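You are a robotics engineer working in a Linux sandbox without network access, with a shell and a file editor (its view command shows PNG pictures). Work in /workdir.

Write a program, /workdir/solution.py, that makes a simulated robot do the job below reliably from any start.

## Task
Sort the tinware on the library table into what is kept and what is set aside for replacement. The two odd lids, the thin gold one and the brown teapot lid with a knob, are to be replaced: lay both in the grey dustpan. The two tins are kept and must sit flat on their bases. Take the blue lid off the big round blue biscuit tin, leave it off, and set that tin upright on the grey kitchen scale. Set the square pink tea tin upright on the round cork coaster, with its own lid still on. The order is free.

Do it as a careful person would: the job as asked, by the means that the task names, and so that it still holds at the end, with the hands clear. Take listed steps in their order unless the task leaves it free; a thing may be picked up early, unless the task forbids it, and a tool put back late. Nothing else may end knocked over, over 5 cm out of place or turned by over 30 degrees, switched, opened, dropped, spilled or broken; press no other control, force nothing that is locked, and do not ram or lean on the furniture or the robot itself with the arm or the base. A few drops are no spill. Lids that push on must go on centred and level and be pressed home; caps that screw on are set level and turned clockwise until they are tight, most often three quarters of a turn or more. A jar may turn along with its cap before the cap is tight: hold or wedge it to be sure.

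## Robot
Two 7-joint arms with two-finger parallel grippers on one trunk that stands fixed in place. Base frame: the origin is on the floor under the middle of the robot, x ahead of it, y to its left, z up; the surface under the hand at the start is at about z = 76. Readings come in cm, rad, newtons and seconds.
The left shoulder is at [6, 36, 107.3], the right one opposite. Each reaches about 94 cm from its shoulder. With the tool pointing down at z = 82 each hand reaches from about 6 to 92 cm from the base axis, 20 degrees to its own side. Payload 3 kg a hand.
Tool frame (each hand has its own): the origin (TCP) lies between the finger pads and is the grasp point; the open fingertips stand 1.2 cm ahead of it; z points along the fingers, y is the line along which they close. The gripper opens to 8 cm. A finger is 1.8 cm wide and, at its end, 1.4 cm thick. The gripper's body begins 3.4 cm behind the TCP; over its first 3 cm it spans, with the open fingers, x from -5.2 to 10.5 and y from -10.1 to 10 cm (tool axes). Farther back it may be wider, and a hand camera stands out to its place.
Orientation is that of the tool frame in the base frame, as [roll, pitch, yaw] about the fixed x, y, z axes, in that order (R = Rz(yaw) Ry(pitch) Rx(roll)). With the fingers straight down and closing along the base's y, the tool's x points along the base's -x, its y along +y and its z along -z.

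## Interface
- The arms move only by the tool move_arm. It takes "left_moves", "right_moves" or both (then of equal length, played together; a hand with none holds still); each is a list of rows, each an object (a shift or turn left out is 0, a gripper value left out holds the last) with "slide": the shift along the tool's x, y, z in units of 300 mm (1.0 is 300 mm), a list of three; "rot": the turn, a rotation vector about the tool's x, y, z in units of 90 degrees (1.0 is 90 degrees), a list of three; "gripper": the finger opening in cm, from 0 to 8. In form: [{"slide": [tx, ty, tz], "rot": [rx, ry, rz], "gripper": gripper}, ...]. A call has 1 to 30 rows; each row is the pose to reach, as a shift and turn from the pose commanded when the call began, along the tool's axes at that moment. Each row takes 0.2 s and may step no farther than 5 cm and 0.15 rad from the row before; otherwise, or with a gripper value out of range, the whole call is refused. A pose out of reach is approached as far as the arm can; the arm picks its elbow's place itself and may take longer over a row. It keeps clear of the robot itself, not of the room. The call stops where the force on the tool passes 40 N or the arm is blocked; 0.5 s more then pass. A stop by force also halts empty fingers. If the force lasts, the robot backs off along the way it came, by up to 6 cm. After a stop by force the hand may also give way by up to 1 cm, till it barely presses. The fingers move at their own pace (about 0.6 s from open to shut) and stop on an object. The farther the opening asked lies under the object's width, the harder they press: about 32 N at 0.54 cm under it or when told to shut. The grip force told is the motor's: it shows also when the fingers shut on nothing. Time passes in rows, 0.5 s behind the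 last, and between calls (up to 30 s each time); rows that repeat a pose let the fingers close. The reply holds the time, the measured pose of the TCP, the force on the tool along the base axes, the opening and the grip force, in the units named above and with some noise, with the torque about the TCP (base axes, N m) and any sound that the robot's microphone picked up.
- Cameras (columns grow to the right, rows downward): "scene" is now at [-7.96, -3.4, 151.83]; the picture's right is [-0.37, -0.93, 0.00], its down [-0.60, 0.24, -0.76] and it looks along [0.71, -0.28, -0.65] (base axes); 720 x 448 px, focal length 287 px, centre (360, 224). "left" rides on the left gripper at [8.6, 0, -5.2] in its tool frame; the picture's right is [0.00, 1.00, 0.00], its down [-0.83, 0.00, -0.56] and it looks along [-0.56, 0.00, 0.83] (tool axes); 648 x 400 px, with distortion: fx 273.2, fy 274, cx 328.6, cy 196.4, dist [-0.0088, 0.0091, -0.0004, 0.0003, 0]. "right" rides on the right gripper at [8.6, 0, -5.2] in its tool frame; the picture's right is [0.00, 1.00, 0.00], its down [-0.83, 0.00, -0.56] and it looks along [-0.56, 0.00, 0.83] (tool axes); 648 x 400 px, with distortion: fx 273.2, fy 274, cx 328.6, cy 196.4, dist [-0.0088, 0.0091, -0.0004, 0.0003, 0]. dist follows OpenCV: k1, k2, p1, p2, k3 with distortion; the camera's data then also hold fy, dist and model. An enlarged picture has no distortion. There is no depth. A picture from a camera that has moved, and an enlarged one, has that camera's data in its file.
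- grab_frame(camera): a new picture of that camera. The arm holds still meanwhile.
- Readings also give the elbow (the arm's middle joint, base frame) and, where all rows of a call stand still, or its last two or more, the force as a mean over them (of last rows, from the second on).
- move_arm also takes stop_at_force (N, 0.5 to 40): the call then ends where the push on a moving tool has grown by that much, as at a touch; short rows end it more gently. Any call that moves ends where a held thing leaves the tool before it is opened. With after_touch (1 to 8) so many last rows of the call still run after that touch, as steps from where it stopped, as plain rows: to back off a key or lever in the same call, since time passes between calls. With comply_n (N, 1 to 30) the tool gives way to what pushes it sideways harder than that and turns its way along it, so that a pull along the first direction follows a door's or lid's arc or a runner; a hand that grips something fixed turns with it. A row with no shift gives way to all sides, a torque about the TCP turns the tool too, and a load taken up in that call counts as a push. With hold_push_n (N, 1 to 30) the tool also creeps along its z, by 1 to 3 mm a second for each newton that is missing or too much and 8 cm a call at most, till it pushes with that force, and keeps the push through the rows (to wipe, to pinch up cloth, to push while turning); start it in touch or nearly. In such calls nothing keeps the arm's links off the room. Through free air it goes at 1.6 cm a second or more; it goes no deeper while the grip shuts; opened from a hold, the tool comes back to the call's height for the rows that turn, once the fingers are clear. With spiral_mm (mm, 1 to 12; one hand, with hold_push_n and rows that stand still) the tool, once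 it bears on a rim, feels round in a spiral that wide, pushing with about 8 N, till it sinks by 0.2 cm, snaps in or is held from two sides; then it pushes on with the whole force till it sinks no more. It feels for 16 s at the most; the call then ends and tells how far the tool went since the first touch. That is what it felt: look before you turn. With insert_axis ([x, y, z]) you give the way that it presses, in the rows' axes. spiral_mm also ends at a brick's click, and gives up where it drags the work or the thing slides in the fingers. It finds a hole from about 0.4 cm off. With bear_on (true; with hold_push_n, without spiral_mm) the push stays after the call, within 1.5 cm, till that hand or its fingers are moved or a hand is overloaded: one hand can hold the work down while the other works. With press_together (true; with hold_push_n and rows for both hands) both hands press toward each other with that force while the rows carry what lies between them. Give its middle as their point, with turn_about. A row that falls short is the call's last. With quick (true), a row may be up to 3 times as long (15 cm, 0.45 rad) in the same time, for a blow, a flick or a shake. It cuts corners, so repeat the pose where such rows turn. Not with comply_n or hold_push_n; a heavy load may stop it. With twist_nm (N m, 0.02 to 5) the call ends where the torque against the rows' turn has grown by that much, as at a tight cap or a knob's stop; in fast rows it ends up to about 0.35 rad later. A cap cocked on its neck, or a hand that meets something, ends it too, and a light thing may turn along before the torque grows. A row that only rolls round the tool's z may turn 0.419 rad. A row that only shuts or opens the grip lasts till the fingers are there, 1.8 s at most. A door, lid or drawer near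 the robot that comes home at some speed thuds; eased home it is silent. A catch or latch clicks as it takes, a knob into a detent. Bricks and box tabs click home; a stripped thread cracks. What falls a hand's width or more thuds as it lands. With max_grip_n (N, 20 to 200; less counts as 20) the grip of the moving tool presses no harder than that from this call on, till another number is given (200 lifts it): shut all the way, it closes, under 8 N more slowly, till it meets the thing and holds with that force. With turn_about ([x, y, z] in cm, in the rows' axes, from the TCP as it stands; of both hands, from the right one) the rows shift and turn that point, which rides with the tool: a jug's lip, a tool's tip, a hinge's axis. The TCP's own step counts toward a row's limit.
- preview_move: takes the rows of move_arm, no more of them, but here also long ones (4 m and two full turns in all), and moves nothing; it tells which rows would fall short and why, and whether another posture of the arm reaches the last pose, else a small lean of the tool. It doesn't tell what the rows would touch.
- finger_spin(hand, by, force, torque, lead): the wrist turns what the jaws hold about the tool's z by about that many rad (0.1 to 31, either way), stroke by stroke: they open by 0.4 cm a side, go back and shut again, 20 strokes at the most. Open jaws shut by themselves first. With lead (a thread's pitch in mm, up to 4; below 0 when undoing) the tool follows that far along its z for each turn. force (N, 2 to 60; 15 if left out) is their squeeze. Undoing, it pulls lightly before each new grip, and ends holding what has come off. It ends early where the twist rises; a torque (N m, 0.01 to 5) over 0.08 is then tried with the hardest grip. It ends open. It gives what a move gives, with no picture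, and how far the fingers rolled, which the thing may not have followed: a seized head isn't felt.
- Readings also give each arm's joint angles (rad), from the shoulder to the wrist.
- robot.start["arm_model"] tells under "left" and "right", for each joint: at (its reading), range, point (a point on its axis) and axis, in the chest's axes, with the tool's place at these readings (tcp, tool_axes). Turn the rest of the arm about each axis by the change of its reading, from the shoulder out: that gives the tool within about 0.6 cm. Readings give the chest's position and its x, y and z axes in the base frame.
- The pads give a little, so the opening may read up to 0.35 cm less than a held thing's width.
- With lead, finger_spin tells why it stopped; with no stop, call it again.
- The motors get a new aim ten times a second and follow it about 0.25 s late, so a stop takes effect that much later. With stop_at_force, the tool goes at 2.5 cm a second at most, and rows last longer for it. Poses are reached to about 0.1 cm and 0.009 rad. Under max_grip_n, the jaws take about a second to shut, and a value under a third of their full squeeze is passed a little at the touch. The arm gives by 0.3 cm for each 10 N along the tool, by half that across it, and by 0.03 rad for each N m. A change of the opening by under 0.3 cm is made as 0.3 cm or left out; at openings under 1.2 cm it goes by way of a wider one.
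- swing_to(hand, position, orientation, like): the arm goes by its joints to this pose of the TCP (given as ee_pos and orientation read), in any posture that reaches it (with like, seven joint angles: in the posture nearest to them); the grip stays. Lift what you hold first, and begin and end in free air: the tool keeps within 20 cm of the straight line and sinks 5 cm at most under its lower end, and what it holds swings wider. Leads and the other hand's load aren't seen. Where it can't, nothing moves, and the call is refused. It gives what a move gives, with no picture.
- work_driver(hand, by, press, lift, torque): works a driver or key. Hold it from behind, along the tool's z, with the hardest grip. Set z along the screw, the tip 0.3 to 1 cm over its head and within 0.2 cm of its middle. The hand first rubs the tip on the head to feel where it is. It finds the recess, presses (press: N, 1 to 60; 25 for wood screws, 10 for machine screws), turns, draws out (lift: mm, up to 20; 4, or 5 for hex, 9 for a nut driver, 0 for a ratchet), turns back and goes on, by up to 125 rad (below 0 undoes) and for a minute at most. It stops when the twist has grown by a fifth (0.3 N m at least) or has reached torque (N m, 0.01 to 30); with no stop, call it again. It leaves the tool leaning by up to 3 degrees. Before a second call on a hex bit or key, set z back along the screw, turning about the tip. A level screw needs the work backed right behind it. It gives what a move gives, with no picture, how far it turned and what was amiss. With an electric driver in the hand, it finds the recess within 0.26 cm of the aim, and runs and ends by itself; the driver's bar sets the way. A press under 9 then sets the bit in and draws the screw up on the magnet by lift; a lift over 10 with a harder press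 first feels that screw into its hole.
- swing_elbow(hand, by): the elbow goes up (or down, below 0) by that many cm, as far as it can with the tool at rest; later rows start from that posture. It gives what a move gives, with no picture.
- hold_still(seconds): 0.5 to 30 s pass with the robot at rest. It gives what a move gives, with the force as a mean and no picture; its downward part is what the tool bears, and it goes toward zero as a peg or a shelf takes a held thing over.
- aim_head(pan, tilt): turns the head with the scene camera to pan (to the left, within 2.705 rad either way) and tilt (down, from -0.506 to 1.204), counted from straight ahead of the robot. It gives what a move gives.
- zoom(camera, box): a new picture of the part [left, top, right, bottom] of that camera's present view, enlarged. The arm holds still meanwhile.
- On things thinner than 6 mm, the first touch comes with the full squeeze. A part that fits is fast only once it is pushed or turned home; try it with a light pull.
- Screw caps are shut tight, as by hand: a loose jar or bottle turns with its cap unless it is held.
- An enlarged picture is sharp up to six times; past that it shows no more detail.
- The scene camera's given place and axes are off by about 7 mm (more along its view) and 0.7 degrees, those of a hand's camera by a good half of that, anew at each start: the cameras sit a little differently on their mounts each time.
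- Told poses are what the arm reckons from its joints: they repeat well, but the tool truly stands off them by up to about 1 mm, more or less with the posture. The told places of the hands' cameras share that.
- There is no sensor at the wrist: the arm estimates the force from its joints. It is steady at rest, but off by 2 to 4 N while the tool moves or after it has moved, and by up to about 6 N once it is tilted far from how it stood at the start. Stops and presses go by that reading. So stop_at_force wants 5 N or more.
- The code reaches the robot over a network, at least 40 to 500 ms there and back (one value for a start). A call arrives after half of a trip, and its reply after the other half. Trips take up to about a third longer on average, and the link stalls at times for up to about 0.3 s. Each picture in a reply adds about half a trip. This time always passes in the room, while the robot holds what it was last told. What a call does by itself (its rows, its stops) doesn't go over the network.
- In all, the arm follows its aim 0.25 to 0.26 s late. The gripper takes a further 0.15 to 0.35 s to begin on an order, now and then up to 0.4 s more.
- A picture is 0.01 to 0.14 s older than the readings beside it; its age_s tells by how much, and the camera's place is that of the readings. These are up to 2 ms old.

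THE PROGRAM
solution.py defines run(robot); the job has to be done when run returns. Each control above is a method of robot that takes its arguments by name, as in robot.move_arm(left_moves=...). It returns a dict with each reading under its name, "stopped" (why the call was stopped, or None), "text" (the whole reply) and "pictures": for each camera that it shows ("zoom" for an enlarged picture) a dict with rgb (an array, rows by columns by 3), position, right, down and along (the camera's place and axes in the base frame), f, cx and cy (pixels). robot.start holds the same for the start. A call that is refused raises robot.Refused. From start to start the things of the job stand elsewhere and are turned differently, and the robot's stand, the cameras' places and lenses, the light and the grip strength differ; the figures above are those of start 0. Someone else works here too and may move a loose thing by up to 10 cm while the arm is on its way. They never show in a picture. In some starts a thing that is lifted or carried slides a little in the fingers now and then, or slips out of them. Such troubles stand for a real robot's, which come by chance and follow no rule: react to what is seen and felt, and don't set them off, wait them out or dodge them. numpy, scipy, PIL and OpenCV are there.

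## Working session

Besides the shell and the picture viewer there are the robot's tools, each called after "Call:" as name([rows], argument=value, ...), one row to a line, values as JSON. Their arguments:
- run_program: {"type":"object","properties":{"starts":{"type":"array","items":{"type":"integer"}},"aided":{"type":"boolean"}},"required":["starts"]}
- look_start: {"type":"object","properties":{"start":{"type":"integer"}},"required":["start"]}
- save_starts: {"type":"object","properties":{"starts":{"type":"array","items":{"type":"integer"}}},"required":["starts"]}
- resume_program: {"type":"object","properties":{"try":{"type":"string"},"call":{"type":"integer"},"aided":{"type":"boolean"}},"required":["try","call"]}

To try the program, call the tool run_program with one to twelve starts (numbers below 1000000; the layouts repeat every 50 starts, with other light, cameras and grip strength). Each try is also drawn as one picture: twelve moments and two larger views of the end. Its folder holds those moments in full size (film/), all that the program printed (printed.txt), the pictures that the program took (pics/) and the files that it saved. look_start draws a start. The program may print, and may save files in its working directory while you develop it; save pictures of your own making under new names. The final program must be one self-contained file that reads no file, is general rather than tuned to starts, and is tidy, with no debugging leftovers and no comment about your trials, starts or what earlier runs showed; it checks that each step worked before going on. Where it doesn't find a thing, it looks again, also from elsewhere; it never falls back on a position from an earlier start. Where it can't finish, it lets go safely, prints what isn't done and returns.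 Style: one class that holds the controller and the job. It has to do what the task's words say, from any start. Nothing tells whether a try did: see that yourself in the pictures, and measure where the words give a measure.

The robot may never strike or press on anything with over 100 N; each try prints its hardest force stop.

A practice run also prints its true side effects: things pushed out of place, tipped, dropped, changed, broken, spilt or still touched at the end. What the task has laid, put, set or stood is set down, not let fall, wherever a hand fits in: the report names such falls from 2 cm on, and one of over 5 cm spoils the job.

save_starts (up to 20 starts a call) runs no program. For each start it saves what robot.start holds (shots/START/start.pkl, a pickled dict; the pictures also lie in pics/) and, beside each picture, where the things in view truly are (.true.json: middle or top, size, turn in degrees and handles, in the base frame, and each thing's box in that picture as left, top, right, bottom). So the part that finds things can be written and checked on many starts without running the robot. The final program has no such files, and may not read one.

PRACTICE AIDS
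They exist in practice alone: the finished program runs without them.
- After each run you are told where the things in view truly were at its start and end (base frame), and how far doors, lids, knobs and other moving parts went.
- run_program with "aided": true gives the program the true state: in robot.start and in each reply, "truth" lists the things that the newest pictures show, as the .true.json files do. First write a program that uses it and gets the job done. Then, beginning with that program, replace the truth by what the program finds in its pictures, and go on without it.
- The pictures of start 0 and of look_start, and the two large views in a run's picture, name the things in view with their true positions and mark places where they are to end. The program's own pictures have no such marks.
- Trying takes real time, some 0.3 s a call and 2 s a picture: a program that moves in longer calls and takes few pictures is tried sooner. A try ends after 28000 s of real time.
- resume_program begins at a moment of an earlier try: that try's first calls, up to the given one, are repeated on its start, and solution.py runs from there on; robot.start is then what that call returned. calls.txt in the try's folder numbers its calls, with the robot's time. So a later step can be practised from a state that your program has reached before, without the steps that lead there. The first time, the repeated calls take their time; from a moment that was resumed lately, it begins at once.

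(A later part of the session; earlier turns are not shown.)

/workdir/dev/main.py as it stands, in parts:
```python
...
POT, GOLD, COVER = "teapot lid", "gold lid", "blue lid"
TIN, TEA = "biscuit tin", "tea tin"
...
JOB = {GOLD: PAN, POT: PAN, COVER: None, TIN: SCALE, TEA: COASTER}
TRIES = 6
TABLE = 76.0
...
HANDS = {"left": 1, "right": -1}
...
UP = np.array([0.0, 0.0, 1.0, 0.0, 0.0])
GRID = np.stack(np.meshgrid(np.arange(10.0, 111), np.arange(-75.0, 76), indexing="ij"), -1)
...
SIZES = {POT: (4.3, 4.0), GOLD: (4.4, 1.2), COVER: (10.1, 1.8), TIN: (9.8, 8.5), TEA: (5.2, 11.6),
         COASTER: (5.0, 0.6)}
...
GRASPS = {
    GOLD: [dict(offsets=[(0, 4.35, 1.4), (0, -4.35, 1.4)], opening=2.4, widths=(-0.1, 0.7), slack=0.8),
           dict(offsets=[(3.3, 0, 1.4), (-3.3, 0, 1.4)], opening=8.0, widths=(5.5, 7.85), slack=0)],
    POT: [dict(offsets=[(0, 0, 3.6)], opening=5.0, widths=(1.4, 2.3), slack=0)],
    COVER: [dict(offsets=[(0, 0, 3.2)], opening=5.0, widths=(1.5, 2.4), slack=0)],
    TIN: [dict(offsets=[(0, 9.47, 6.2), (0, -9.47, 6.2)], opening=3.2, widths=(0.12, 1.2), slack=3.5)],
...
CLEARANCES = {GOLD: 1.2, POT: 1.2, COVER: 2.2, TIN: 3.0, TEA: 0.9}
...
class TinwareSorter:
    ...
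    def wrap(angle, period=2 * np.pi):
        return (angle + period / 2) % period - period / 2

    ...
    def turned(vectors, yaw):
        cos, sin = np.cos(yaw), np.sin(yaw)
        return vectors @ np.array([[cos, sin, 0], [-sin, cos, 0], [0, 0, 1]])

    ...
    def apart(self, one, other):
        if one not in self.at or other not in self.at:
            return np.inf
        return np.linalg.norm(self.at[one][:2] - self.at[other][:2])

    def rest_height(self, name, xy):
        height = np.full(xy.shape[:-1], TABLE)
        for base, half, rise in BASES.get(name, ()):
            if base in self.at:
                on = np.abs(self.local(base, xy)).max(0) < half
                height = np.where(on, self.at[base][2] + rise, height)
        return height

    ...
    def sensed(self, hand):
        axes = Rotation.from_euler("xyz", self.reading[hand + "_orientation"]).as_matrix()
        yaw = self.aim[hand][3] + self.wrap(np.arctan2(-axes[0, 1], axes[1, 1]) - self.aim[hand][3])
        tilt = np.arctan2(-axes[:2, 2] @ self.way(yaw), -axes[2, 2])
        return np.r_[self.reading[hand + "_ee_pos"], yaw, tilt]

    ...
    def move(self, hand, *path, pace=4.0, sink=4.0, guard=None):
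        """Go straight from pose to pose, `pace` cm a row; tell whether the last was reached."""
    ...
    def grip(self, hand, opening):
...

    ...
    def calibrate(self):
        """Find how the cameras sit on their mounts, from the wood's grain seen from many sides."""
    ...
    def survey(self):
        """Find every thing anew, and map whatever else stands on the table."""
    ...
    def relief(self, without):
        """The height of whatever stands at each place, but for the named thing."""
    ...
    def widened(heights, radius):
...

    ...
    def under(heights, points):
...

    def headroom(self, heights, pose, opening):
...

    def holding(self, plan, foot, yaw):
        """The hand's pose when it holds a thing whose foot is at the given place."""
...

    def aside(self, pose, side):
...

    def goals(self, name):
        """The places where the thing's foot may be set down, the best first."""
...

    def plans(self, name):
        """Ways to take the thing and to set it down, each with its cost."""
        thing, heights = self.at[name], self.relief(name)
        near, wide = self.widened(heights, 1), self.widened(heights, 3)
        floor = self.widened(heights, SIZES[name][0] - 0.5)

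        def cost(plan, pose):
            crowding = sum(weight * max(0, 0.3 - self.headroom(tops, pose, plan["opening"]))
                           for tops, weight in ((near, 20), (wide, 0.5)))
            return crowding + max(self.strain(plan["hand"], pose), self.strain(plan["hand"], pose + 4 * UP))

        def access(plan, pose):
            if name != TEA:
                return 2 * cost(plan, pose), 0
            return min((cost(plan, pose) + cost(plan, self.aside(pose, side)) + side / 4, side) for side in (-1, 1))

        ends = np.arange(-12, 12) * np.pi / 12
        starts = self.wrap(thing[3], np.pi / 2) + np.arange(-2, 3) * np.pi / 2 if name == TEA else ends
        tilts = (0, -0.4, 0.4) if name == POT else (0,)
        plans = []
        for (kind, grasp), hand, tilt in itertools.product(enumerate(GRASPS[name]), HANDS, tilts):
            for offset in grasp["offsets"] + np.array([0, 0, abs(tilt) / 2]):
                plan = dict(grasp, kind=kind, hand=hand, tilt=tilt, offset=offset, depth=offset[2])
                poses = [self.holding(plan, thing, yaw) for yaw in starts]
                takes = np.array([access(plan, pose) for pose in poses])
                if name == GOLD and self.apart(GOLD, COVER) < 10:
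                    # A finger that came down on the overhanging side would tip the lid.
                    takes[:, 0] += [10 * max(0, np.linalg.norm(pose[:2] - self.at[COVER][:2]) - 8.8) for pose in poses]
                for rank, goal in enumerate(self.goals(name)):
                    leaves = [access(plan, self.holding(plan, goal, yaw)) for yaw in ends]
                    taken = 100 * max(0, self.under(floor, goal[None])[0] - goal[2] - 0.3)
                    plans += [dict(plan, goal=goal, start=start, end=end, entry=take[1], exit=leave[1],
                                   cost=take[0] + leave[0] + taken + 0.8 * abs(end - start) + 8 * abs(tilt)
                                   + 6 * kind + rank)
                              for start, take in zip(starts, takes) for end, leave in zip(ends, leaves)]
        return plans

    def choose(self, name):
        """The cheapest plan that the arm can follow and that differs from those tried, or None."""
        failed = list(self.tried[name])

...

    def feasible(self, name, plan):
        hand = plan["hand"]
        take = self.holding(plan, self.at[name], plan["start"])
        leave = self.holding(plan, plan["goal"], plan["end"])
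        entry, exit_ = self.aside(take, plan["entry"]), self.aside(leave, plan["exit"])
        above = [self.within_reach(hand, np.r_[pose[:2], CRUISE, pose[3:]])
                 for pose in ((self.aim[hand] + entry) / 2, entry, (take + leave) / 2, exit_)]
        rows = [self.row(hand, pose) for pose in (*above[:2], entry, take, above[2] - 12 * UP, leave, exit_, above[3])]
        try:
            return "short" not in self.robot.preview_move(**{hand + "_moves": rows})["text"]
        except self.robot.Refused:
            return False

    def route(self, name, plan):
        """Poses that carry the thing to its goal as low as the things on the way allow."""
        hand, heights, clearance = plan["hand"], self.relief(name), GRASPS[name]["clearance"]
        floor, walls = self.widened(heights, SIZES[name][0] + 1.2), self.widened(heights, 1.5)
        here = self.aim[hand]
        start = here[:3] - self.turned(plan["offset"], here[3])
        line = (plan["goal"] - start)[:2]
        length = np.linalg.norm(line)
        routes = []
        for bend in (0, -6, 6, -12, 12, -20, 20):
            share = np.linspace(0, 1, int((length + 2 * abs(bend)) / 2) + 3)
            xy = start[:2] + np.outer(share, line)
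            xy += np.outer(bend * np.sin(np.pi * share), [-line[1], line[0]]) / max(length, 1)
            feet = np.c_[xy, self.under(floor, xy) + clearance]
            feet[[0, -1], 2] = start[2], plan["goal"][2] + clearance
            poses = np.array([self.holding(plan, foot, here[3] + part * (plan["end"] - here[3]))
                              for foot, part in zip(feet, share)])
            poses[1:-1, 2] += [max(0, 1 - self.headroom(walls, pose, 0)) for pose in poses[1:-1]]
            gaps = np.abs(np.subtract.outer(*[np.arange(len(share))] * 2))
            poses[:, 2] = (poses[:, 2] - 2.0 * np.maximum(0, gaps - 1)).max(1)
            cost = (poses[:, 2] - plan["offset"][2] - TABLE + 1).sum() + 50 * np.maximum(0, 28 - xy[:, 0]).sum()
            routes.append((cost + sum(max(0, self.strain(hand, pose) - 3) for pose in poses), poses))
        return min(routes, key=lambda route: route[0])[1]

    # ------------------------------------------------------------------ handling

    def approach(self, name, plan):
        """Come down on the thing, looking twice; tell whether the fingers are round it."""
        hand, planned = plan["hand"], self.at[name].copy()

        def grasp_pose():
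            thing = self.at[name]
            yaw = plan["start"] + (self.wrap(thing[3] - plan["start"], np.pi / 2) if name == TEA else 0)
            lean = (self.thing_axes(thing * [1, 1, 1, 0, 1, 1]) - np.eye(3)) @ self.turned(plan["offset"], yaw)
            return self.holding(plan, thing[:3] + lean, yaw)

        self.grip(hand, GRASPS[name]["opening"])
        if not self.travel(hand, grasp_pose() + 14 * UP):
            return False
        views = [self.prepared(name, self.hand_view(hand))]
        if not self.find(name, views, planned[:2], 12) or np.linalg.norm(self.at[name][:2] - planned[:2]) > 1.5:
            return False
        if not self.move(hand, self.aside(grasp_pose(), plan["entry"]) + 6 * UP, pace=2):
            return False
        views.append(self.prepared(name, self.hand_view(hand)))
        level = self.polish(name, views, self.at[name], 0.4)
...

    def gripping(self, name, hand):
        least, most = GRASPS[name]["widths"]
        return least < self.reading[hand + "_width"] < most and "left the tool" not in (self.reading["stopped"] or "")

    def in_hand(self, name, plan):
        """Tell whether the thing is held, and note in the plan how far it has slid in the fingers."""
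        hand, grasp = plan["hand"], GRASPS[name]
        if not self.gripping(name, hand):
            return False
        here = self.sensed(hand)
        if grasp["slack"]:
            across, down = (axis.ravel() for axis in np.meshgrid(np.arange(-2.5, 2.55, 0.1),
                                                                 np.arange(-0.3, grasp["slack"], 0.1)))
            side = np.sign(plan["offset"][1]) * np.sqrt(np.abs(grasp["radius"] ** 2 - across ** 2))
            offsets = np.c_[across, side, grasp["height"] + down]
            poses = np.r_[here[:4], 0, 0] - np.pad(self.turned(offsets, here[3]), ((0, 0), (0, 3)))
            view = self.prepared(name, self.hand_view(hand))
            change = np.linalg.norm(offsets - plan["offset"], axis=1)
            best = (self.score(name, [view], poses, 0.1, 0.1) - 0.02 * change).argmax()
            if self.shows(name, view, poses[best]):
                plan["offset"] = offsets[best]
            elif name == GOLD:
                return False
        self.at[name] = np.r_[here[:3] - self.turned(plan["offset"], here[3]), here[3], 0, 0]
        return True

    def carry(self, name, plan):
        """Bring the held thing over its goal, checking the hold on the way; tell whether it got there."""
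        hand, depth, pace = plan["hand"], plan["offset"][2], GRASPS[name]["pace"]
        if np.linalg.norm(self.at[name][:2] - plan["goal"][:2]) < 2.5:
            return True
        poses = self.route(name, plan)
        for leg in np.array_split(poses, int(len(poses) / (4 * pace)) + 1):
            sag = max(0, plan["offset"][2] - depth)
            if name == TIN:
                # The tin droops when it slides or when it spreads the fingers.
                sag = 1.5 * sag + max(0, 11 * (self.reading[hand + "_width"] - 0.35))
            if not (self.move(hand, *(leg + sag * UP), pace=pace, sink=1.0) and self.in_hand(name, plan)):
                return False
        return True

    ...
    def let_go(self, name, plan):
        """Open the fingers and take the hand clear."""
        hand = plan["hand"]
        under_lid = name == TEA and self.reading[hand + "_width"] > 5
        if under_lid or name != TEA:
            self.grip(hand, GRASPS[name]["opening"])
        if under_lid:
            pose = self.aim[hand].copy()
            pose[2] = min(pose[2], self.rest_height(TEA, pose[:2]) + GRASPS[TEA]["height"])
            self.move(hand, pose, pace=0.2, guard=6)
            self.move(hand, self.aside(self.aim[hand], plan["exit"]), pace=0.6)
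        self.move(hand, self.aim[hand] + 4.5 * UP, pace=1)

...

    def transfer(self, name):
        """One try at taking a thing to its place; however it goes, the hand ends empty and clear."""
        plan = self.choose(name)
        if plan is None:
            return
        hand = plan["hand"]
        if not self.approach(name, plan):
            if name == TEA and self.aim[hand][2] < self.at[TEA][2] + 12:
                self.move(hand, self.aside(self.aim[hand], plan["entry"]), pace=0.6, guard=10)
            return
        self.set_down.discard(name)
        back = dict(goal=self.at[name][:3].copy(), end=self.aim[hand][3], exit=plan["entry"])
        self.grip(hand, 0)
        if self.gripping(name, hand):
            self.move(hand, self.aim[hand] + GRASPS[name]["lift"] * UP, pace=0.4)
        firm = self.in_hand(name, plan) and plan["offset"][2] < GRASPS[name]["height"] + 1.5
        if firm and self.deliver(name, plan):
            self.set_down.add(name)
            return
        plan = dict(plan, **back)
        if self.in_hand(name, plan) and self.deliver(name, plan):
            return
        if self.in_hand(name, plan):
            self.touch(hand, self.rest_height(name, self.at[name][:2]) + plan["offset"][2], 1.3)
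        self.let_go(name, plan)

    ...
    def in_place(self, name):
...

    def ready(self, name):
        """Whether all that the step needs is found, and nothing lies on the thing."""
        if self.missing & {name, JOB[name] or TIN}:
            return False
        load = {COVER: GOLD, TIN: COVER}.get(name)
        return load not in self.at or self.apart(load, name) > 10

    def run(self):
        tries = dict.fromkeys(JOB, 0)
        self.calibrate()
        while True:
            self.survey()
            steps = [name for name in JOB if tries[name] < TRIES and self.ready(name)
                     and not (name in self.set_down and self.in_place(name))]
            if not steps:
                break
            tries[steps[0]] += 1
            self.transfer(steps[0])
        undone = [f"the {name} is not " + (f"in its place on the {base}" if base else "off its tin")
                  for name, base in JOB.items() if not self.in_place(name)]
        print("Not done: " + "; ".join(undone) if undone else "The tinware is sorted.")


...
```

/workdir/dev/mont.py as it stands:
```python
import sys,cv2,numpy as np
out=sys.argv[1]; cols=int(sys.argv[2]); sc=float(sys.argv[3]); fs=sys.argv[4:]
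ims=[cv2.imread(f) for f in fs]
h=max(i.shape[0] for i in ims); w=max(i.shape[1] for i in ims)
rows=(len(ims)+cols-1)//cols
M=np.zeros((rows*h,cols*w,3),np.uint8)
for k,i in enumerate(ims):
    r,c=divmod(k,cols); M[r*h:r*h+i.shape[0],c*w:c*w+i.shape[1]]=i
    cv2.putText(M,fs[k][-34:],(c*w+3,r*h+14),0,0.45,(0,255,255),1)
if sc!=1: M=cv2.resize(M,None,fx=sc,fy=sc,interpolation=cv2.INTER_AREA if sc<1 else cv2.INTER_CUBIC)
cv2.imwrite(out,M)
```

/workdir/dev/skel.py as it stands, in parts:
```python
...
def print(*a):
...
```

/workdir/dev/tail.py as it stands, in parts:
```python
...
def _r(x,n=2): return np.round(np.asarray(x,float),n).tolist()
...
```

```bash
cd /workdir && cat dev/tail.py && cat dev/mk.sh && cat dev/sum.py && cat dev/off.py && ls; ls runs 2>/dev/null | tail -30
```

```text
# ---- development tail: logging only
import pickle as _pk, json as _json, time as _time, traceback as _tb
_KEY={'wax tin lid':GOLD,'teapot lid':POT,'biscuit tin':TIN,'tea tin':TEA,'dustpan':PAN,'kitchen scale pan':SCALE,'coaster':COASTER}
def _log(*a):
    with open('log.txt','a') as f: print(*a,file=f)
def _r(x,n=2): return np.round(np.asarray(x,float),n).tolist()
class _Spy:
    def __init__(s,robot):
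        s.r=robot; s.start=robot.start; s.Refused=robot.Refused; s.n=0; s.truth={}; s.pics={}; s.busy=None; s.tag=''; s.note(robot.start)
    def note(s,r):
        for t in r.get('truth',[]):
            n=t['name']
            if n=='dustpan' and 'top' not in t: continue
            k=(COVER if t['size'][0]>15 else 'tealid') if n=='lid' else _KEY.get(n)
            if not k: continue
            p=np.r_[t['top'][:2],TABLE] if 'top' in t else np.r_[t['centre'][:2],t['foot_top_z'][0]]
            p=np.r_[p,np.radians(t['yaw'])+(np.pi/2 if k==SCALE else 0),t.get('tilt',0)]
            if k in s.truth and k not in(s.busy,'tealid') and np.linalg.norm(p[:3]-s.truth[k][:3])>0.6: _log('  !! moved',k,_r(s.truth[k]),_r(p),'call',s.n,s.tag)
            s.truth[k]=p
        if r.get('pictures') and s.n:
            s.pics[s.n]=dict(tag=s.tag,truth={k:v.tolist() for k,v in s.truth.items()},**{k:_r(r[k],4) for k in r if k.endswith(('_ee_pos','_orientation','_width'))}); _json.dump(s.pics,open('truth.json','w'))
    def __getattr__(s,what):
        def call(**kw):
            r=getattr(s.r,what)(**kw); s.n+=1; s.note(r); s.last=r
            if what=='preview_move' and 'short' in r['text']: _log('  preview',r['text'][:140])
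            if what=='swing_to': _log('  SWING',kw['hand'],r['stopped'],'call',s.n)
            return r
        return call
class _Dev(TinwareSorter):
    def err(s,name,p=None):
        t=s.robot.truth.get(name); p=s.at.get(name) if p is None else p
        if t is None or p is None: return 'n/a'
        return _r(p[:3]-t[:3]),*(['yaw',_r(np.degrees(s.wrap(p[3]-t[3],PERIODS[name])),1)] if name in PERIODS and len(p)>3 else []),*(["tilt",float(t[4])] if t[4] else [])
    def move(s,hand,*path,**kw):
        ok=super().move(hand,*path,**kw)
        if not ok and not(kw.get('guard') and kw.get('pace')==0.1 and 'as much as was asked' in (s.reading['stopped'] or '')):
            _log('  STOP',hand,kw,'at',_r(s.aim[hand]),'to',_r(path[-1]),s.reading['stopped'] or s.reading['text'][:250].replace('\n',' '),'call',s.robot.n,s.robot.tag)
        return ok
    def touch(s,hand,h,sp):
        r=super().touch(hand,h,sp); _log('  touch %.2f'%r); return r
    def fit_mounts(s,m):
        super().fit_mounts(m); _log('mounts',sum(len(p[0][1]) for p in m),*[_r(v) for v in s.mounts.values()])
    def find(s,name,views,middle,span):
        ok=super().find(name,views,middle,span); t=s.robot.truth.get(name)
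        sc=s.score(name,[s.prepared(name,v) for v in views],s.at[name])[0] if name in s.at else 0
        s.found.append('%s %.2f'%(name,sc))
        if not ok or (t is not None and np.linalg.norm(s.at[name][:2]-t[:2])>0.8): _log('  FIND',name,views[0]['camera'],ok,'%.2f'%sc,s.err(name),'call',s.robot.n,s.robot.tag)
        return ok
    def survey(s):
        s.robot.tag='survey'; s.found=[]; super().survey(); s.robot.busy=None; _log('survey t=%.0f call %d'%(s.reading['time'],s.robot.n),', '.join(s.found),s.missing or '')
        cv2.imwrite('relief_%03d.png'%s.robot.n,np.uint8(np.clip((s.relief(None)-TABLE)*12,0,255))[::-1,::-1])
    def dump(s,what,**kw):
        _pk.dump(dict(at=s.at,clutter=s.clutter,aim=s.aim,mounts=s.mounts,wood=s.wood,missing=s.missing,set_down=s.set_down,truth=s.robot.truth,reading={k:v for k,v in s.reading.items() if k not in('pictures','truth')},**kw),open('%s_%03d.pkl'%(what,s.robot.n),'wb'))
    def hand_view(s,hand):
        v=super().hand_view(hand)
        if s.robot.tag:
            shot=dict(s.robot.last['pictures'][hand]); shot['rgb']=cv2.imencode('.png',np.asarray(shot['rgb']))[1]; s.dump('view',shot=shot,hand=hand,tag=s.robot.tag)
        return v
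    def choose(s,name):
        s.dump('plan',name=name)
        p=super().choose(name); _log('plan',name,p and {k:(v if k=='hand' else _r(v)) for k,v in p.items()}); return p
    def approach(s,name,plan):
        s.robot.tag='approach '+name; ok=super().approach(name,plan); _log('  approach',ok,s.err(name),s.seen(),'call',s.robot.n); s.robot.busy=name; return ok
    def in_hand(s,name,plan):
        s.robot.tag='held '+name; ok=super().in_hand(name,plan); h=plan['hand']; here=s.sensed(h)
        _log('  in_hand',ok,'w',s.reading[h+'_width'],'f',s.reading[h+'_grip_force'],_r(plan['offset']),s.err(name,here[:3]-s.turned(plan['offset'],here[3])) if name in(GOLD,TIN,TEA) else '',s.seen(),'call',s.robot.n); return ok
    def shows(s,name,view,pose):
        sc=s.score(name,[view],pose,doubt=0.1)[0]; s.sh=getattr(s,'sh',[])+['%.2f'%sc]; return super().shows(name,view,pose)
    def seen(s):
        r=' '.join(getattr(s,'sh',[])); s.sh=[]; return 'shows '+r if r else ''
    def route(s,name,plan):
        P=super().route(name,plan); _log('  route',len(P),'top %.1f'%(P[:,2].max()-plan['offset'][2]-TABLE)); return P
    def run(s):
        super().run(); T=s.robot.truth
        if all(k in T for k in OUTLINES):
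            s.at={k:v for k,v in T.items()}
            _log('END',*['%s %s z%.1f t%d'%(k,_r(s.local(b or TIN,T[k][:2]),1),T[k][2],T[k][4]) for k,b in JOB.items()],'tealid',_r(T['tealid'][:3]-T[TEA][:3]) if 'tealid' in T else '')
def run(robot):
    try: _Dev(_Spy(robot)).run()
    except Exception: _log(_tb.format_exc()); raise
cd /workdir && cat dev/main.py dev/tail.py > solution.py && python3 -m py_compile solution.py && echo built
import sys,glob,re
for d in sorted(glob.glob('/workdir/runs/%s_*'%sys.argv[1]),key=lambda d:int(d.split('start')[1])):
    print('==',d.split('/')[-1]); nprev=0; plans=[]; touches=[]; shows={}
    try: L=open(d+'/log.txt').read().split('\n')
    except: continue
    for l in L:
        l=l.strip()
        if l.startswith('preview'): nprev+=1; continue
        if l.startswith('plan'):
            m=re.search(r"plan (\w+).*'hand': '(\w).*'cost': ([-\d.]+)",l); plans.append('%s:%s%.0f'%(m[1],m[2],float(m[3])) if m else l); continue
        if l.startswith('touch'): touches.append(l[6:]); continue
        if l.startswith('approach True') or l.startswith('in_hand True'):
            m=re.search(r'shows ([-\d. ]+)',l); e=re.search(r'\(\[([^\]]*)\]',l)
            big=e and max(abs(float(x)) for x in e[1].split(',')[:2])>0.45 or e and abs(float(e[1].split(',')[2]))>0.9
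            if big or (m and min(map(float,m[1].split()))<0.4): print('  ',l[:150])
            continue
        if l.startswith(('mounts','route')) or (l.startswith('survey') and '{' not in l) or not l: continue
        l=re.sub(r"\{.*?\} ","",l,count=1) if l.startswith('STOP') else l
        l=re.sub(r"stopped in (row \d+) \(\w+ hand\): ",r"\1 ",l); l=re.sub(r"; the commanded pose.*? call"," call",l); l=re.sub(r"time: .* call","short call",l)
        if l.startswith('END'): l=re.sub(r' (lid|tin) ',' ',l).replace(' t0','')
        print('  ',l[:200])
    print('   plans',' '.join(plans),'| touches',' '.join(touches),'| previews failed',nprev)
import sys,pickle,glob,cv2,numpy as np
sys.path.insert(0,'/workdir/dev')
from main import *
class R: pass
def load(f):
    d=pickle.load(open(f,'rb')); r=R(); r.start=d['reading']; s=TinwareSorter(r)
    for k in('at','clutter','aim','mounts','wood','missing','set_down'): setattr(s,k,d[k])
    if 'shot' in d:
        d['shot']['rgb']=cv2.imdecode(d['shot']['rgb'],1); d['view']=s.develop(d['hand'],d['shot'])
    return s,d
def draw(s,d,name,poses,view=None):
    shot=d['shot']; v=view or d['view']
    im=cv2.undistort(shot['rgb'],v['lens'],np.array(shot['dist'],float))[:,:,::-1].copy()
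    im[v['clear']==0]//=2
    for pose,c in zip(poses,[(0,255,0),(0,0,255),(255,255,0)]):
        for o in OUTLINES[name]:
            P=pose[:3]+(s.ring(o)[0]+o[3])@s.thing_axes(pose).T
            for u in s.project(v,P): cv2.circle(im,tuple(int(x) for x in u),2,c,-1)
    return im
def tpose(d,name):
    return np.r_[d['truth'][name][:4],0,0]
import json,os
def head(run,state,k=0):
    """k-th pair of head zooms of a run, with a saved state"""
    s,d=load(state); Z=sorted(glob.glob(run+'/pics/*_zoom.png'))[2:]
    vs=[]
    for f in Z[2*k:2*k+2]:
        c=json.load(open(f[:-3]+'json')); c['rgb']=cv2.imread(f)[:,:,::-1]
        c.setdefault('position',c.get('pos')); v=s.develop('scene',c); v['rgb']=c['rgb']; vs.append(v)
    return s,d,vs
def over(s,v,name,poses,im=None):
    im=v['rgb'][:,:,::-1].copy() if im is None else im
    for pose,c in zip(poses,[(0,255,0),(0,0,255),(255,255,0)]):
        for o in OUTLINES[name]:
            for u in s.project(v,pose[:3]+(s.ring(o,2)[0]+o[3])@s.thing_axes(pose).T): cv2.circle(im,tuple(int(round(x)) for x in u),1,c,-1)
    return im
def crop(s,v,im,p,half,k=2):
    u=s.project(v,np.array(p,float)).astype(int); x0,y0=max(0,u[0]-half),max(0,u[1]-half)
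    out=np.zeros((2*half,2*half,3),np.uint8); c=im[y0:y0+2*half,x0:x0+2*half]; out[:c.shape[0],:c.shape[1]]=c
    return cv2.resize(out,None,fx=k,fy=k,interpolation=cv2.INTER_CUBIC)
__pycache__
dev
pics
runs
shots
solution.py
start0
010_start0
010_start1
010_start2
010_start4
010_start5
010_start6
011_start10
011_start11
011_start13
011_start14
011_start15
011_start7
011_start8
011_start9
012_start13
012_start7
013_start13
013_start7
014_start1
014_start14
014_start16
014_start2
014_start5
014_start9
015_start0
015_start2
015_start3
015_start4
015_start6
015_start9
```

```bash
cd /workdir && cut -c1-220 runs/015_start9/log.txt | head -60; sed -n 30,48p runs/015_start9/calls.txt | cut -c1-160
```

```text
mounts 1282 [-0.33, 0.27, 0.24, -0.07, -0.05, 1.1] [-0.1, -0.13, -0.74, 0.12, -0.47, -0.12] [0.18, 0.13, 0.66, 0.22, -0.24, 0.19]
mounts 1367 [-0.34, 0.29, 0.24, -0.08, -0.05, 1.1] [-0.09, -0.13, -0.75, 0.12, -0.46, -0.12] [0.18, 0.13, 0.65, 0.22, -0.25, 0.2]
survey t=47 call 22 tea tin 0.86, biscuit tin 0.92, blue lid 0.89, dustpan 0.76, scale 0.79, gold lid 0.90, teapot lid 0.68, coaster 0.64 
plan gold lid {'hand': 'right', 'tilt': 0.0, 'offset': [0.0, -4.35, 1.4], 'goal': [41.84, -32.3, 76.35], 'start': 0.0, 'end': 0.0, 'entry': 0.0, 'exit': 0.0, 'cost': 2.39}
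  touch 0.29
  approach True ([0.11, 0.01, 0.15], 'tilt', 4.0) shows 0.94 0.91 0.81 call 33
  in_hand True w 0.07 f 35.0 [0.1, -4.35, 1.6] ([-0.06, -0.0, 0.29], 'tilt', 4.0) shows 0.82 call 36
  route 26 top 12.8
  STOP right {'pace': 2.5, 'sink': 1.0} at [44.6, 0.68, 90.36, 0.0, -0.0] to [44.27, -5.16, 90.4, 0.0, 0.0] stopped in row 6 (right hand): the held thing left the tool; the commanded pose is now the measured one call 37 
  in_hand False w 0.0 f 27.1 [0.1, -4.35, 1.6] ([4.39, 0.53, 12.96], 'tilt', 171.0)  call 37
  in_hand False w 0.0 f 27.1 [0.1, -4.35, 1.6] ([4.39, 0.53, 12.96], 'tilt', 171.0)  call 37
survey t=90 call 42 tea tin 0.86, biscuit tin 0.94, blue lid 0.87, dustpan 0.76, scale 0.79, gold lid 0.78, teapot lid 0.68, coaster 0.64 
plan gold lid {'hand': 'left', 'tilt': 0.0, 'offset': [0.0, -4.35, 1.4], 'goal': [31.84, -32.46, 76.35], 'start': -1.05, 'end': 0.0, 'entry': 0.0, 'exit': 0.0, 'cost': 297.77}
  STOP left {'pace': 0.3, 'guard': 6} at [36.57, 2.19, 82.68, -1.05, -0.01] to [36.33, 2.26, 78.3, -1.05, -0.0] stopped in row 5 (left hand): the force on the tool changed by as much as was asked; the commanded pose now 
  touch 0.63
  approach True ([-0.03, 0.04, 0.0], 'tilt', 180.0) shows 0.89 0.50 0.42 call 54
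  in_hand False w 0.0 f 27.4 [0.0, -4.35, 1.4] ([0.21, 0.02, 1.9], 'tilt', 180.0) shows 0.17 call 57
  in_hand False w 0.0 f 27.4 [0.0, -4.35, 1.4] ([0.21, 0.02, 1.9], 'tilt', 180.0) shows 0.18 call 58
  in_hand False w 0.0 f 27.4 [0.0, -4.35, 1.4] ([0.21, 0.02, 1.9], 'tilt', 180.0) shows 0.14 call 59
survey t=137 call 64 tea tin 0.86, biscuit tin 0.94, blue lid 0.92, dustpan 0.76, scale 0.79, gold lid 0.79, teapot lid 0.67, coaster 0.64 
plan gold lid {'hand': 'right', 'tilt': 0.0, 'offset': [0.0, -4.35, 1.4], 'goal': [41.83, -32.31, 76.35], 'start': -0.52, 'end': 0.0, 'entry': 0.0, 'exit': 0.0, 'cost': 297.93}
  STOP right {'pace': 0.3, 'guard': 6} at [37.92, 0.59, 83.09, -0.52, -0.0] to [38.01, 0.62, 78.3, -0.52, 0.0] stopped in row 3 (right hand): the force on the tool changed by as much as was asked; the commanded pose now 
  touch 5.68
  approach False ([0.1, -0.01, 0.0], 'tilt', 180.0) shows 0.87 0.43 call 73
survey t=164 call 76 tea tin 0.86, biscuit tin 0.94, blue lid 0.92, dustpan 0.76, scale 0.79, gold lid 0.78, teapot lid 0.68, coaster 0.64 
plan gold lid {'hand': 'left', 'tilt': 0.0, 'offset': [0.0, -4.35, 1.4], 'goal': [31.78, -32.45, 76.35], 'start': -1.57, 'end': 0.0, 'entry': 0.0, 'exit': 0.0, 'cost': 298.5}
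  touch 0.63
  approach True ([-0.1, 0.1, 0.0], 'tilt', 180.0) shows 0.90 0.53 0.45 call 88
  in_hand False w 0.0 f 27.1 [0.0, -4.35, 1.4] ([-0.06, 0.18, 1.97], 'tilt', 180.0) shows 0.12 call 91
  in_hand False w 0.0 f 27.1 [0.0, -4.35, 1.4] ([-0.06, 0.18, 1.97], 'tilt', 180.0) shows 0.12 call 92
  in_hand False w 0.0 f 27.1 [0.0, -4.35, 1.4] ([-0.06, 0.18, 1.97], 'tilt', 180.0) shows 0.11 call 93
survey t=202 call 98 tea tin 0.86, biscuit tin 0.94, blue lid 0.92, dustpan 0.76, scale 0.80, gold lid 0.79, teapot lid 0.68, coaster 0.64 
plan gold lid {'hand': 'right', 'tilt': 0.0, 'offset': [0.0, -4.35, 1.4], 'goal': [41.78, -32.34, 76.35], 'start': 1.57, 'end': 0.0, 'entry': 0.0, 'exit': 0.0, 'cost': 298.42}
  FIND gold lid right False 0.18 ([0.0, 0.02, 0.0], 'tilt', 180.0) call 102 approach gold lid
  approach False ([0.0, 0.02, 0.0], 'tilt', 180.0)  call 102
survey t=222 call 105 tea tin 0.86, biscuit tin 0.94, blue lid 0.92, dustpan 0.76, scale 0.80, gold lid 0.79, teapot lid 0.68, coaster 0.64 
  preview left hand would fall short: row 6, 7, 8 (row 6: the arm would meet the other arm; short by 10.7 cm and 1.885 rad; another posture of the arm
plan gold lid {'hand': 'left', 'tilt': 0.0, 'offset': [0.0, -4.35, 1.4], 'goal': [31.81, -32.46, 76.35], 'start': -2.09, 'end': 0.0, 'entry': 0.0, 'exit': 0.0, 'cost': 299.27}
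  STOP left {'pace': 0.3, 'guard': 6} at [36.39, 6.75, 83.22, -2.09, -0.0] to [36.37, 6.73, 78.3, -2.09, -0.0] stopped in row 3 (left hand): the force on the tool changed by as much as was asked; the commanded pose now l
  touch 5.54
  approach False ([-0.05, 0.15, 0.0], 'tilt', 180.0) shows 0.87 0.81 call 115
survey t=252 call 119 tea tin 0.85, biscuit tin 0.94, blue lid 0.92, dustpan 0.76, scale 0.79, gold lid 0.79, teapot lid 0.69, coaster 0.62 
plan teapot lid {'hand': 'left', 'tilt': 0.0, 'offset': [0.0, 0.0, 3.6], 'goal': [31.78, -32.45, 76.35], 'start': -0.79, 'end': -0.79, 'entry': 0.0, 'exit': 0.0, 'cost': 2.85}
  approach True ([-0.05, -0.05, 0.0],) shows 0.48 0.63 0.48 call 128
  in_hand True w 1.86 f 35.0 [0.0, 0.0, 3.6]   call 130
  route 18 top 8.0
  in_hand True w 1.86 f 35.0 [0.0, 0.0, 3.6]   call 131
  in_hand True w 1.86 f 34.7 [0.0, 0.0, 3.6]   call 132
  touch 0.14
  FIND teapot lid scene True 0.93 ([-26.21, -15.28, 0.35],) call 141 survey
survey t=304 call 141 tea tin 0.85, biscuit tin 0.94, blue lid 0.92, dustpan 0.76, scale 0.79, gold lid 0.79, teapot lid 0.93, coaster 0.63 
plan blue lid {'hand': 'left', 'tilt': 0.0, 'offset': [0.0, 0.0, 3.2], 'goal': [46.0, 39.0, 76.0], 'start': -0.26, 'end': -0.26, 'entry': 0.0, 'exit': 0.0, 'cost': 0.3}
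  touch -0.10
  approach True ([0.01, 0.03, 0.0],) shows 0.93 0.90 0.80 call 152
  in_hand True w 2.0 f 34.7 [0.0, 0.0, 3.2]   call 154
  route 15 top 10.5
  in_hand True w 2.0 f 35.2 [0.0, 0.0, 3.2]   call 155
  in_hand True w 2.0 f 35.3 [0.0, 0.0, 3.2]   call 156
  touch -0.05
  FIND blue lid scene True 0.92 ([-5.95, 24.08, -7.1],) call 164 survey
30 71.8 s move_arm
31 74.7 s move_arm
32 75.7 s move_arm
33 76.0 s grab_frame
34 77.8 s move_arm
35 79.3 s move_arm
36 79.6 s grab_frame
37 81.7 s move_arm
38 83.1 s move_arm
39 84.9 s move_arm
40 89.9 s move_arm
41 90.1 s zoom
42 90.5 s zoom
43 96.7 s preview_move
44 98.6 s move_arm
45 104.0 s move_arm
46 104.3 s grab_frame
47 106.5 s move_arm
48 106.8 s grab_frame
```

```bash
cd /workdir && cp dev/main.py dev/main_mid.py && python3 - <<'EOF'
import re
s=open('dev/main.py').read()
def rep(a,b,n=1):
    global s
    assert s.count(a)>=1,a
    if n==1: assert s.count(a)==1,(s.count(a),a)
    s=s.replace(a,b)
a=s.index('    def plans(self, name):'); b=s.index('    def feasible(self, name, plan):')
s=s[:a]+'''    def plans(self, name):
        """Ways to take the thing and to set it down, each with its cost and how cramped it is."""
        thing, heights = self.at[name], self.relief(name)
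        near, wide = self.widened(heights, 1), self.widened(heights, 3)
        floor = self.widened(heights, SIZES[name][0] - 0.5)

        def trouble(plan, pose):
            cramped, tight = (max(0, 0.3 - self.headroom(tops, pose, plan["opening"])) for tops in (near, wide))
            strain = max(self.strain(plan["hand"], pose), self.strain(plan["hand"], pose + 4 * UP))
            return np.array([20 * cramped + 0.5 * tight + strain, cramped])

        def access(plan, foot, yaw):
            pose = self.holding(plan, foot, yaw)
            there = trouble(plan, pose)
            if name == TEA:
                return min((*(there + trouble(plan, self.aside(pose, side)) + [side / 4, 0]), side)
                           for side in (-1, 1))
            if name == GOLD and self.apart(GOLD, COVER) < 10 and foot is thing:
                # A finger that came down on the overhanging side would tip the lid.
                there[0] += 5 * max(0, np.linalg.norm(pose[:2] - self.at[COVER][:2]) - 8.8)
            return (*(2 * there), 0)

        ends = np.arange(-12, 12) * np.pi / 12
        starts = self.wrap(thing[3], np.pi / 2) + np.arange(-2, 3) * np.pi / 2 if name == TEA else ends
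        tilts = (0, -0.4, 0.4) if name == POT else (0,)
        plans = []
        for (kind, grasp), hand, tilt in itertools.product(enumerate(GRASPS[name]), HANDS, tilts):
            for offset in grasp["offsets"] + np.array([0, 0, abs(tilt) / 2]):
                plan = dict(grasp, kind=kind, hand=hand, tilt=tilt, offset=offset, depth=offset[2])
                takes = {yaw: access(plan, thing, yaw) for yaw in starts}
                for rank, goal in enumerate(self.goals(name)):
                    leaves = {yaw: access(plan, goal, yaw) for yaw in ends}
                    taken = max(0, self.under(floor, goal[None])[0] - goal[2] - 0.3)
                    cost = 100 * taken + 8 * abs(tilt) + 6 * kind + rank
                    plans += [dict(plan, goal=goal, start=start, end=end, entry=take[2], exit=leave[2],
                                   cost=cost + take[0] + leave[0] + 0.8 * abs(end - start),
                                   cramped=taken + take[1] + leave[1])
                              for start, take in takes.items() for end, leave in leaves.items()]
        return plans

    def choose(self, name):
        """The cheapest plan that the arm can follow and that differs from those tried, or None."""
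        failed = list(self.tried[name])

        def likeness(plan, old):
            turns = sum(abs(plan[yaw] - old[yaw]) < 0.4 for yaw in ("start", "end"))
            return (plan["kind"] == old["kind"]) * (4 + (plan["hand"] == old["hand"]) * (1 + 2 * turns))

        plans = self.plans(name)
        for _ in range(12):
            plan = min(plans, key=lambda plan: plan["cost"] + sum(likeness(plan, old) for old in failed))
            if self.feasible(name, plan):
                return plan
            failed.append(plan)
        return None

'''+s[b:]
a=s.index('    def route(self, name, plan):'); b=s.index('    # ------------------------------------------------------------------ handling')
s=s[:a]+'''    def route(self, name, plan):
        """Poses that carry the thing to its goal low over the table and round what stands on it."""
        hand, heights, clearance = plan["hand"], self.relief(name), CLEARANCES[name]
        floor, walls = self.widened(heights, SIZES[name][0] + 1.2), self.widened(heights, 1.5)
        # Should the thing slip, it had better not land on another one or near the table's edge.
        hazard = 2 * (floor - TABLE) + 10 * self.widened(np.float64(self.void), 9)
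        hazard += 300 * self.widened(np.float64(self.void), 3)
        here = self.aim[hand]
        start = here[:3] - self.turned(plan["offset"], here[3])
        line = (plan["goal"] - start)[:2]
        length = max(np.linalg.norm(line), 1)
        routes = []
        for bend, swerve in itertools.product((0, -4, 4, -8, 8, -13, 13, -19, 19), (0, -4, 4, -8, 8)):
            share = np.linspace(0, 1, int(np.hypot(length, 2.2 * np.hypot(bend, 2 * swerve)) / 2) + 3)
            astray = bend * np.sin(np.pi * share) + swerve * np.sin(2 * np.pi * share)
            xy = start[:2] + np.outer(share, line) + np.outer(astray, [-line[1], line[0]]) / length
            feet = np.c_[xy, self.under(floor, xy) + clearance]
            feet[[0, -1], 2] = start[2], plan["goal"][2] + clearance
            poses = np.array([self.holding(plan, foot, here[3] + part * (plan["end"] - here[3]))
                              for foot, part in zip(feet, share)])
            poses[1:-1, 2] += [max(0, 1 - self.headroom(walls, pose, 0)) for pose in poses[1:-1]]
            gaps = np.abs(np.subtract.outer(*[np.arange(len(share))] * 2))
            poses[:, 2] = (poses[:, 2] - 2.0 * np.maximum(0, gaps - 1)).max(1)
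            cost = (poses[:, 2] - plan["offset"][2] - TABLE + 1 + self.under(hazard, xy)).sum()
            routes.append((cost + sum(max(0, self.strain(hand, pose) - 3) for pose in poses), poses))
        return min(routes, key=lambda route: route[0])[1]

'''+s[b:]
rep('''        self.grip(hand, GRASPS[name]["opening"])
        if not self.travel''','''        self.grip(hand, plan["opening"])
        if not self.travel''')
rep('''    def gripping(self, name, hand):
        least, most = GRASPS[name]["widths"]
        return least < self.reading[hand + "_width"] < most and "left the tool" not in (self.reading["stopped"] or "")
''','''    def gripping(self, plan):
        least, most = plan["widths"]
        lost = "left the tool" in (self.reading["stopped"] or "")
        return least < self.reading[plan["hand"] + "_width"] < most and not lost
''')
rep('''        hand, grasp = plan["hand"], GRASPS[name]
        if not self.gripping(name, hand):
            return False
        here = self.sensed(hand)
        if grasp["slack"]:
            across, down = (axis.ravel() for axis in np.meshgrid(np.arange(-2.5, 2.55, 0.1),
                                                                 np.arange(-0.3, grasp["slack"], 0.1)))
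            side = np.sign(plan["offset"][1]) * np.sqrt(np.abs(grasp["radius"] ** 2 - across ** 2))
            offsets = np.c_[across, side, grasp["height"] + down]
''','''        if not self.gripping(plan):
            return False
        hand = plan["hand"]
        here = self.sensed(hand)
        if plan["slack"]:
            across, down = (axis.ravel() for axis in np.meshgrid(np.arange(-2.5, 2.55, 0.1),
                                                                 np.arange(-0.3, plan["slack"], 0.1)))
            side = np.sign(plan["offset"][1]) * np.sqrt(np.abs(plan["offsets"][0][1] ** 2 - across ** 2))
            offsets = np.c_[across, side, plan["depth"] + down]
''')
rep('''        hand, depth, pace = plan["hand"], plan["offset"][2], GRASPS[name]["pace"]
''','''        hand, depth, pace = plan["hand"], plan["offset"][2], 1.2 if name in (TIN, TEA) else 2.5
''')
rep('''            self.grip(hand, GRASPS[name]["opening"])
        if under_lid:''','''            self.grip(hand, plan["opening"])
        if under_lid:''')
rep('''self.rest_height(TEA, pose[:2]) + GRASPS[TEA]["height"])''','''self.rest_height(TEA, pose[:2]) + plan["depth"])''')
rep('''    def transfer(self, name):
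        """One try at taking a thing to its place; however it goes, the hand ends empty and clear."""
        plan = self.choose(name)
        if plan is None:
            return
        hand = plan["hand"]
''','''    def transfer(self, name, plan):
        """One try at taking a thing to its place; however it goes, the hand ends empty and clear."""
        hand = plan["hand"]
        self.tried[name].append(plan)
''')
rep('''        if self.gripping(name, hand):
            self.move(hand, self.aim[hand] + GRASPS[name]["lift"] * UP, pace=0.4)
        firm = self.in_hand(name, plan) and plan["offset"][2] < GRASPS[name]["height"] + 1.5
''','''        if self.gripping(plan):
            self.move(hand, self.aim[hand] + CLEARANCES[name] * UP, pace=0.4)
        firm = self.in_hand(name, plan) and plan["offset"][2] < plan["depth"] + 1.5
''')
a=s.index('    def ready(self, name):'); b=s.index('        undone = [')
s=s[:a]+'''    def due(self, name):
        """Whether the step is still to do, all that it needs is found, and nothing lies on the thing."""
        if name in self.set_down and self.in_place(name):
            return False
        if len(self.tried[name]) >= TRIES or self.missing & {name, JOB[name] or TIN}:
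            return False
        return not any(self.at[load][2] > self.at[name][2] + 1 and self.apart(load, name) < SIZES[name][0]
                       for load in set(JOB) - self.missing)

    def next_step(self):
        """The first step that is due and leaves the hand room, or else the least cramped one."""
        steps = []
        for name in filter(self.due, JOB):
            plan = self.choose(name)
            if plan and plan["cramped"] < 0.3:
                return name, plan
            if plan:
                steps.append((name, plan))
        return min(steps, key=lambda step: step[1]["cramped"], default=None)

    def run(self):
        self.calibrate()
        while True:
            self.survey()
            step = self.next_step()
            if step is None:
                break
            self.transfer(*step)
'''+s[b:]
open('dev/main.py','w').write(s)
t=open('dev/tail.py').read()
t=t.replace("{k:(v if k=='hand' else _r(v)) for k,v in p.items()}","{k:(p[k] if k=='hand' else _r(p[k])) for k in('hand','kind','tilt','offset','goal','start','end','entry','exit','cost','cramped')}")
t=t.replace("clutter=s.clutter,","clutter=s.clutter,void=s.void,")
open('dev/tail.py','w').write(t)
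o=open('dev/off.py').read()
o=o.replace("    if 'shot' in d:\n","    s.void=d.get('void',GRID[...,0]<d['truth'].get(TIN,[52])[0]-30 if TIN not in d['set_down'] else GRID[...,0]<22)\n    if 'shot' in d:\n")
open('dev/off.py','w').write(o)
EOF
grep -n 'GRASPS\[' dev/main.py; sh dev/mk.sh
cat > dev/t_plan.py <<'EOF'
import sys,time,glob
sys.path.insert(0,'/workdir/dev')
from off import *
for f in sys.argv[1:]:
    s,d=load(f); s.feasible=lambda n,p:True; name=d['name']
    t=time.process_time(); p=s.choose(name); t1=time.process_time()
    s.aim[p['hand']]=s.holding(p,s.at[name],p['start'])+CLEARANCES[name]*UP
    P=s.route(name,p); t2=time.process_time()
    print(f.split('runs/')[-1],name,p['hand'],p['kind'],'cost %.1f cramped %.2f'%(p['cost'],p['cramped']),'route',len(P),'top %.1f'%(P[:,2].max()-p['offset'][2]-TABLE),'t %.1f %.1f'%(t1-t,t2-t1))
    im=cv2.cvtColor(np.uint8(np.clip((s.relief(None)-TABLE)*12,0,255)),cv2.COLOR_GRAY2BGR); im[s.void]=(80,0,0)
    im=cv2.resize(im,None,fx=3,fy=3,interpolation=cv2.INTER_NEAREST)
    for q in P:
        ft=q[:3]-s.turned(p['offset'],q[3]); u=((ft[:2]-GRID[0,0]+.5)*3).astype(int); cv2.circle(im,(int(u[1]),int(u[0])),2,(0,255,0) if ft[2]<81 else (0,255,255) if ft[2]<87 else (0,0,255),-1)
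    cv2.imwrite('/tmp/route_%s.png'%f.split('runs/')[-1].replace('/','_')[:-4],im[::-1,::-1])
EOF
rm -f /tmp/route_*; python3 dev/t_plan.py runs/015_start9/plan_022.pkl runs/015_start9/plan_042.pkl runs/015_start2/plan_*.pkl runs/015_start0/plan_*.pkl
```

```text
654:        for (kind, grasp), hand, tilt in itertools.product(enumerate(GRASPS[name]), HANDS, tilts):
built
015_start9/plan_022.pkl gold lid right 0 cost 0.9 cramped 0.00 route 29 top 10.1 t 0.1 0.1
015_start9/plan_042.pkl gold lid right 1 cost 194.5 cramped 8.80 route 28 top 12.8 t 0.1 0.1
015_start2/plan_022.pkl gold lid right 0 cost 0.9 cramped 0.00 route 27 top 10.1 t 0.1 0.1
015_start2/plan_050.pkl teapot lid right 0 cost 4.5 cramped 0.00 route 23 top 6.4 t 0.1 0.1
015_start2/plan_067.pkl teapot lid right 0 cost 4.5 cramped 0.00 route 21 top 8.0 t 0.1 0.1
015_start2/plan_086.pkl teapot lid right 0 cost 3.9 cramped 0.00 route 5 top 2.8 t 0.1 0.1
015_start2/plan_106.pkl blue lid left 0 cost 0.3 cramped 0.00 route 27 top 10.7 t 0.0 0.1
015_start2/plan_129.pkl biscuit tin left 0 cost 63.5 cramped 0.00 route 19 top 5.0 t 0.0 0.1
015_start2/plan_150.pkl biscuit tin left 0 cost 64.0 cramped 0.00 route 19 top 5.0 t 0.0 0.1
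015_start2/plan_178.pkl tea tin right 0 cost 0.1 cramped 0.00 route 19 top 1.5 t 0.0 0.1
015_start0/plan_022.pkl gold lid left 0 cost 2.5 cramped 0.00 route 37 top 10.1 t 0.1 0.1
015_start0/plan_054.pkl teapot lid left 0 cost 3.8 cramped 0.00 route 23 top 9.8 t 0.1 0.1
015_start0/plan_081.pkl blue lid left 0 cost 0.3 cramped 0.00 route 28 top 10.7 t 0.0 0.1
015_start0/plan_104.pkl biscuit tin left 0 cost 1.8 cramped 0.00 route 20 top 5.0 t 0.0 0.1
015_start0/plan_134.pkl tea tin left 0 cost 0.3 cramped 0.00 route 15 top 1.5 t 0.0 0.1
```

```bash
cd /workdir && python3 dev/mont.py /tmp/m.png 4 1 /tmp/route_*.png
```

```text
(no output)
```

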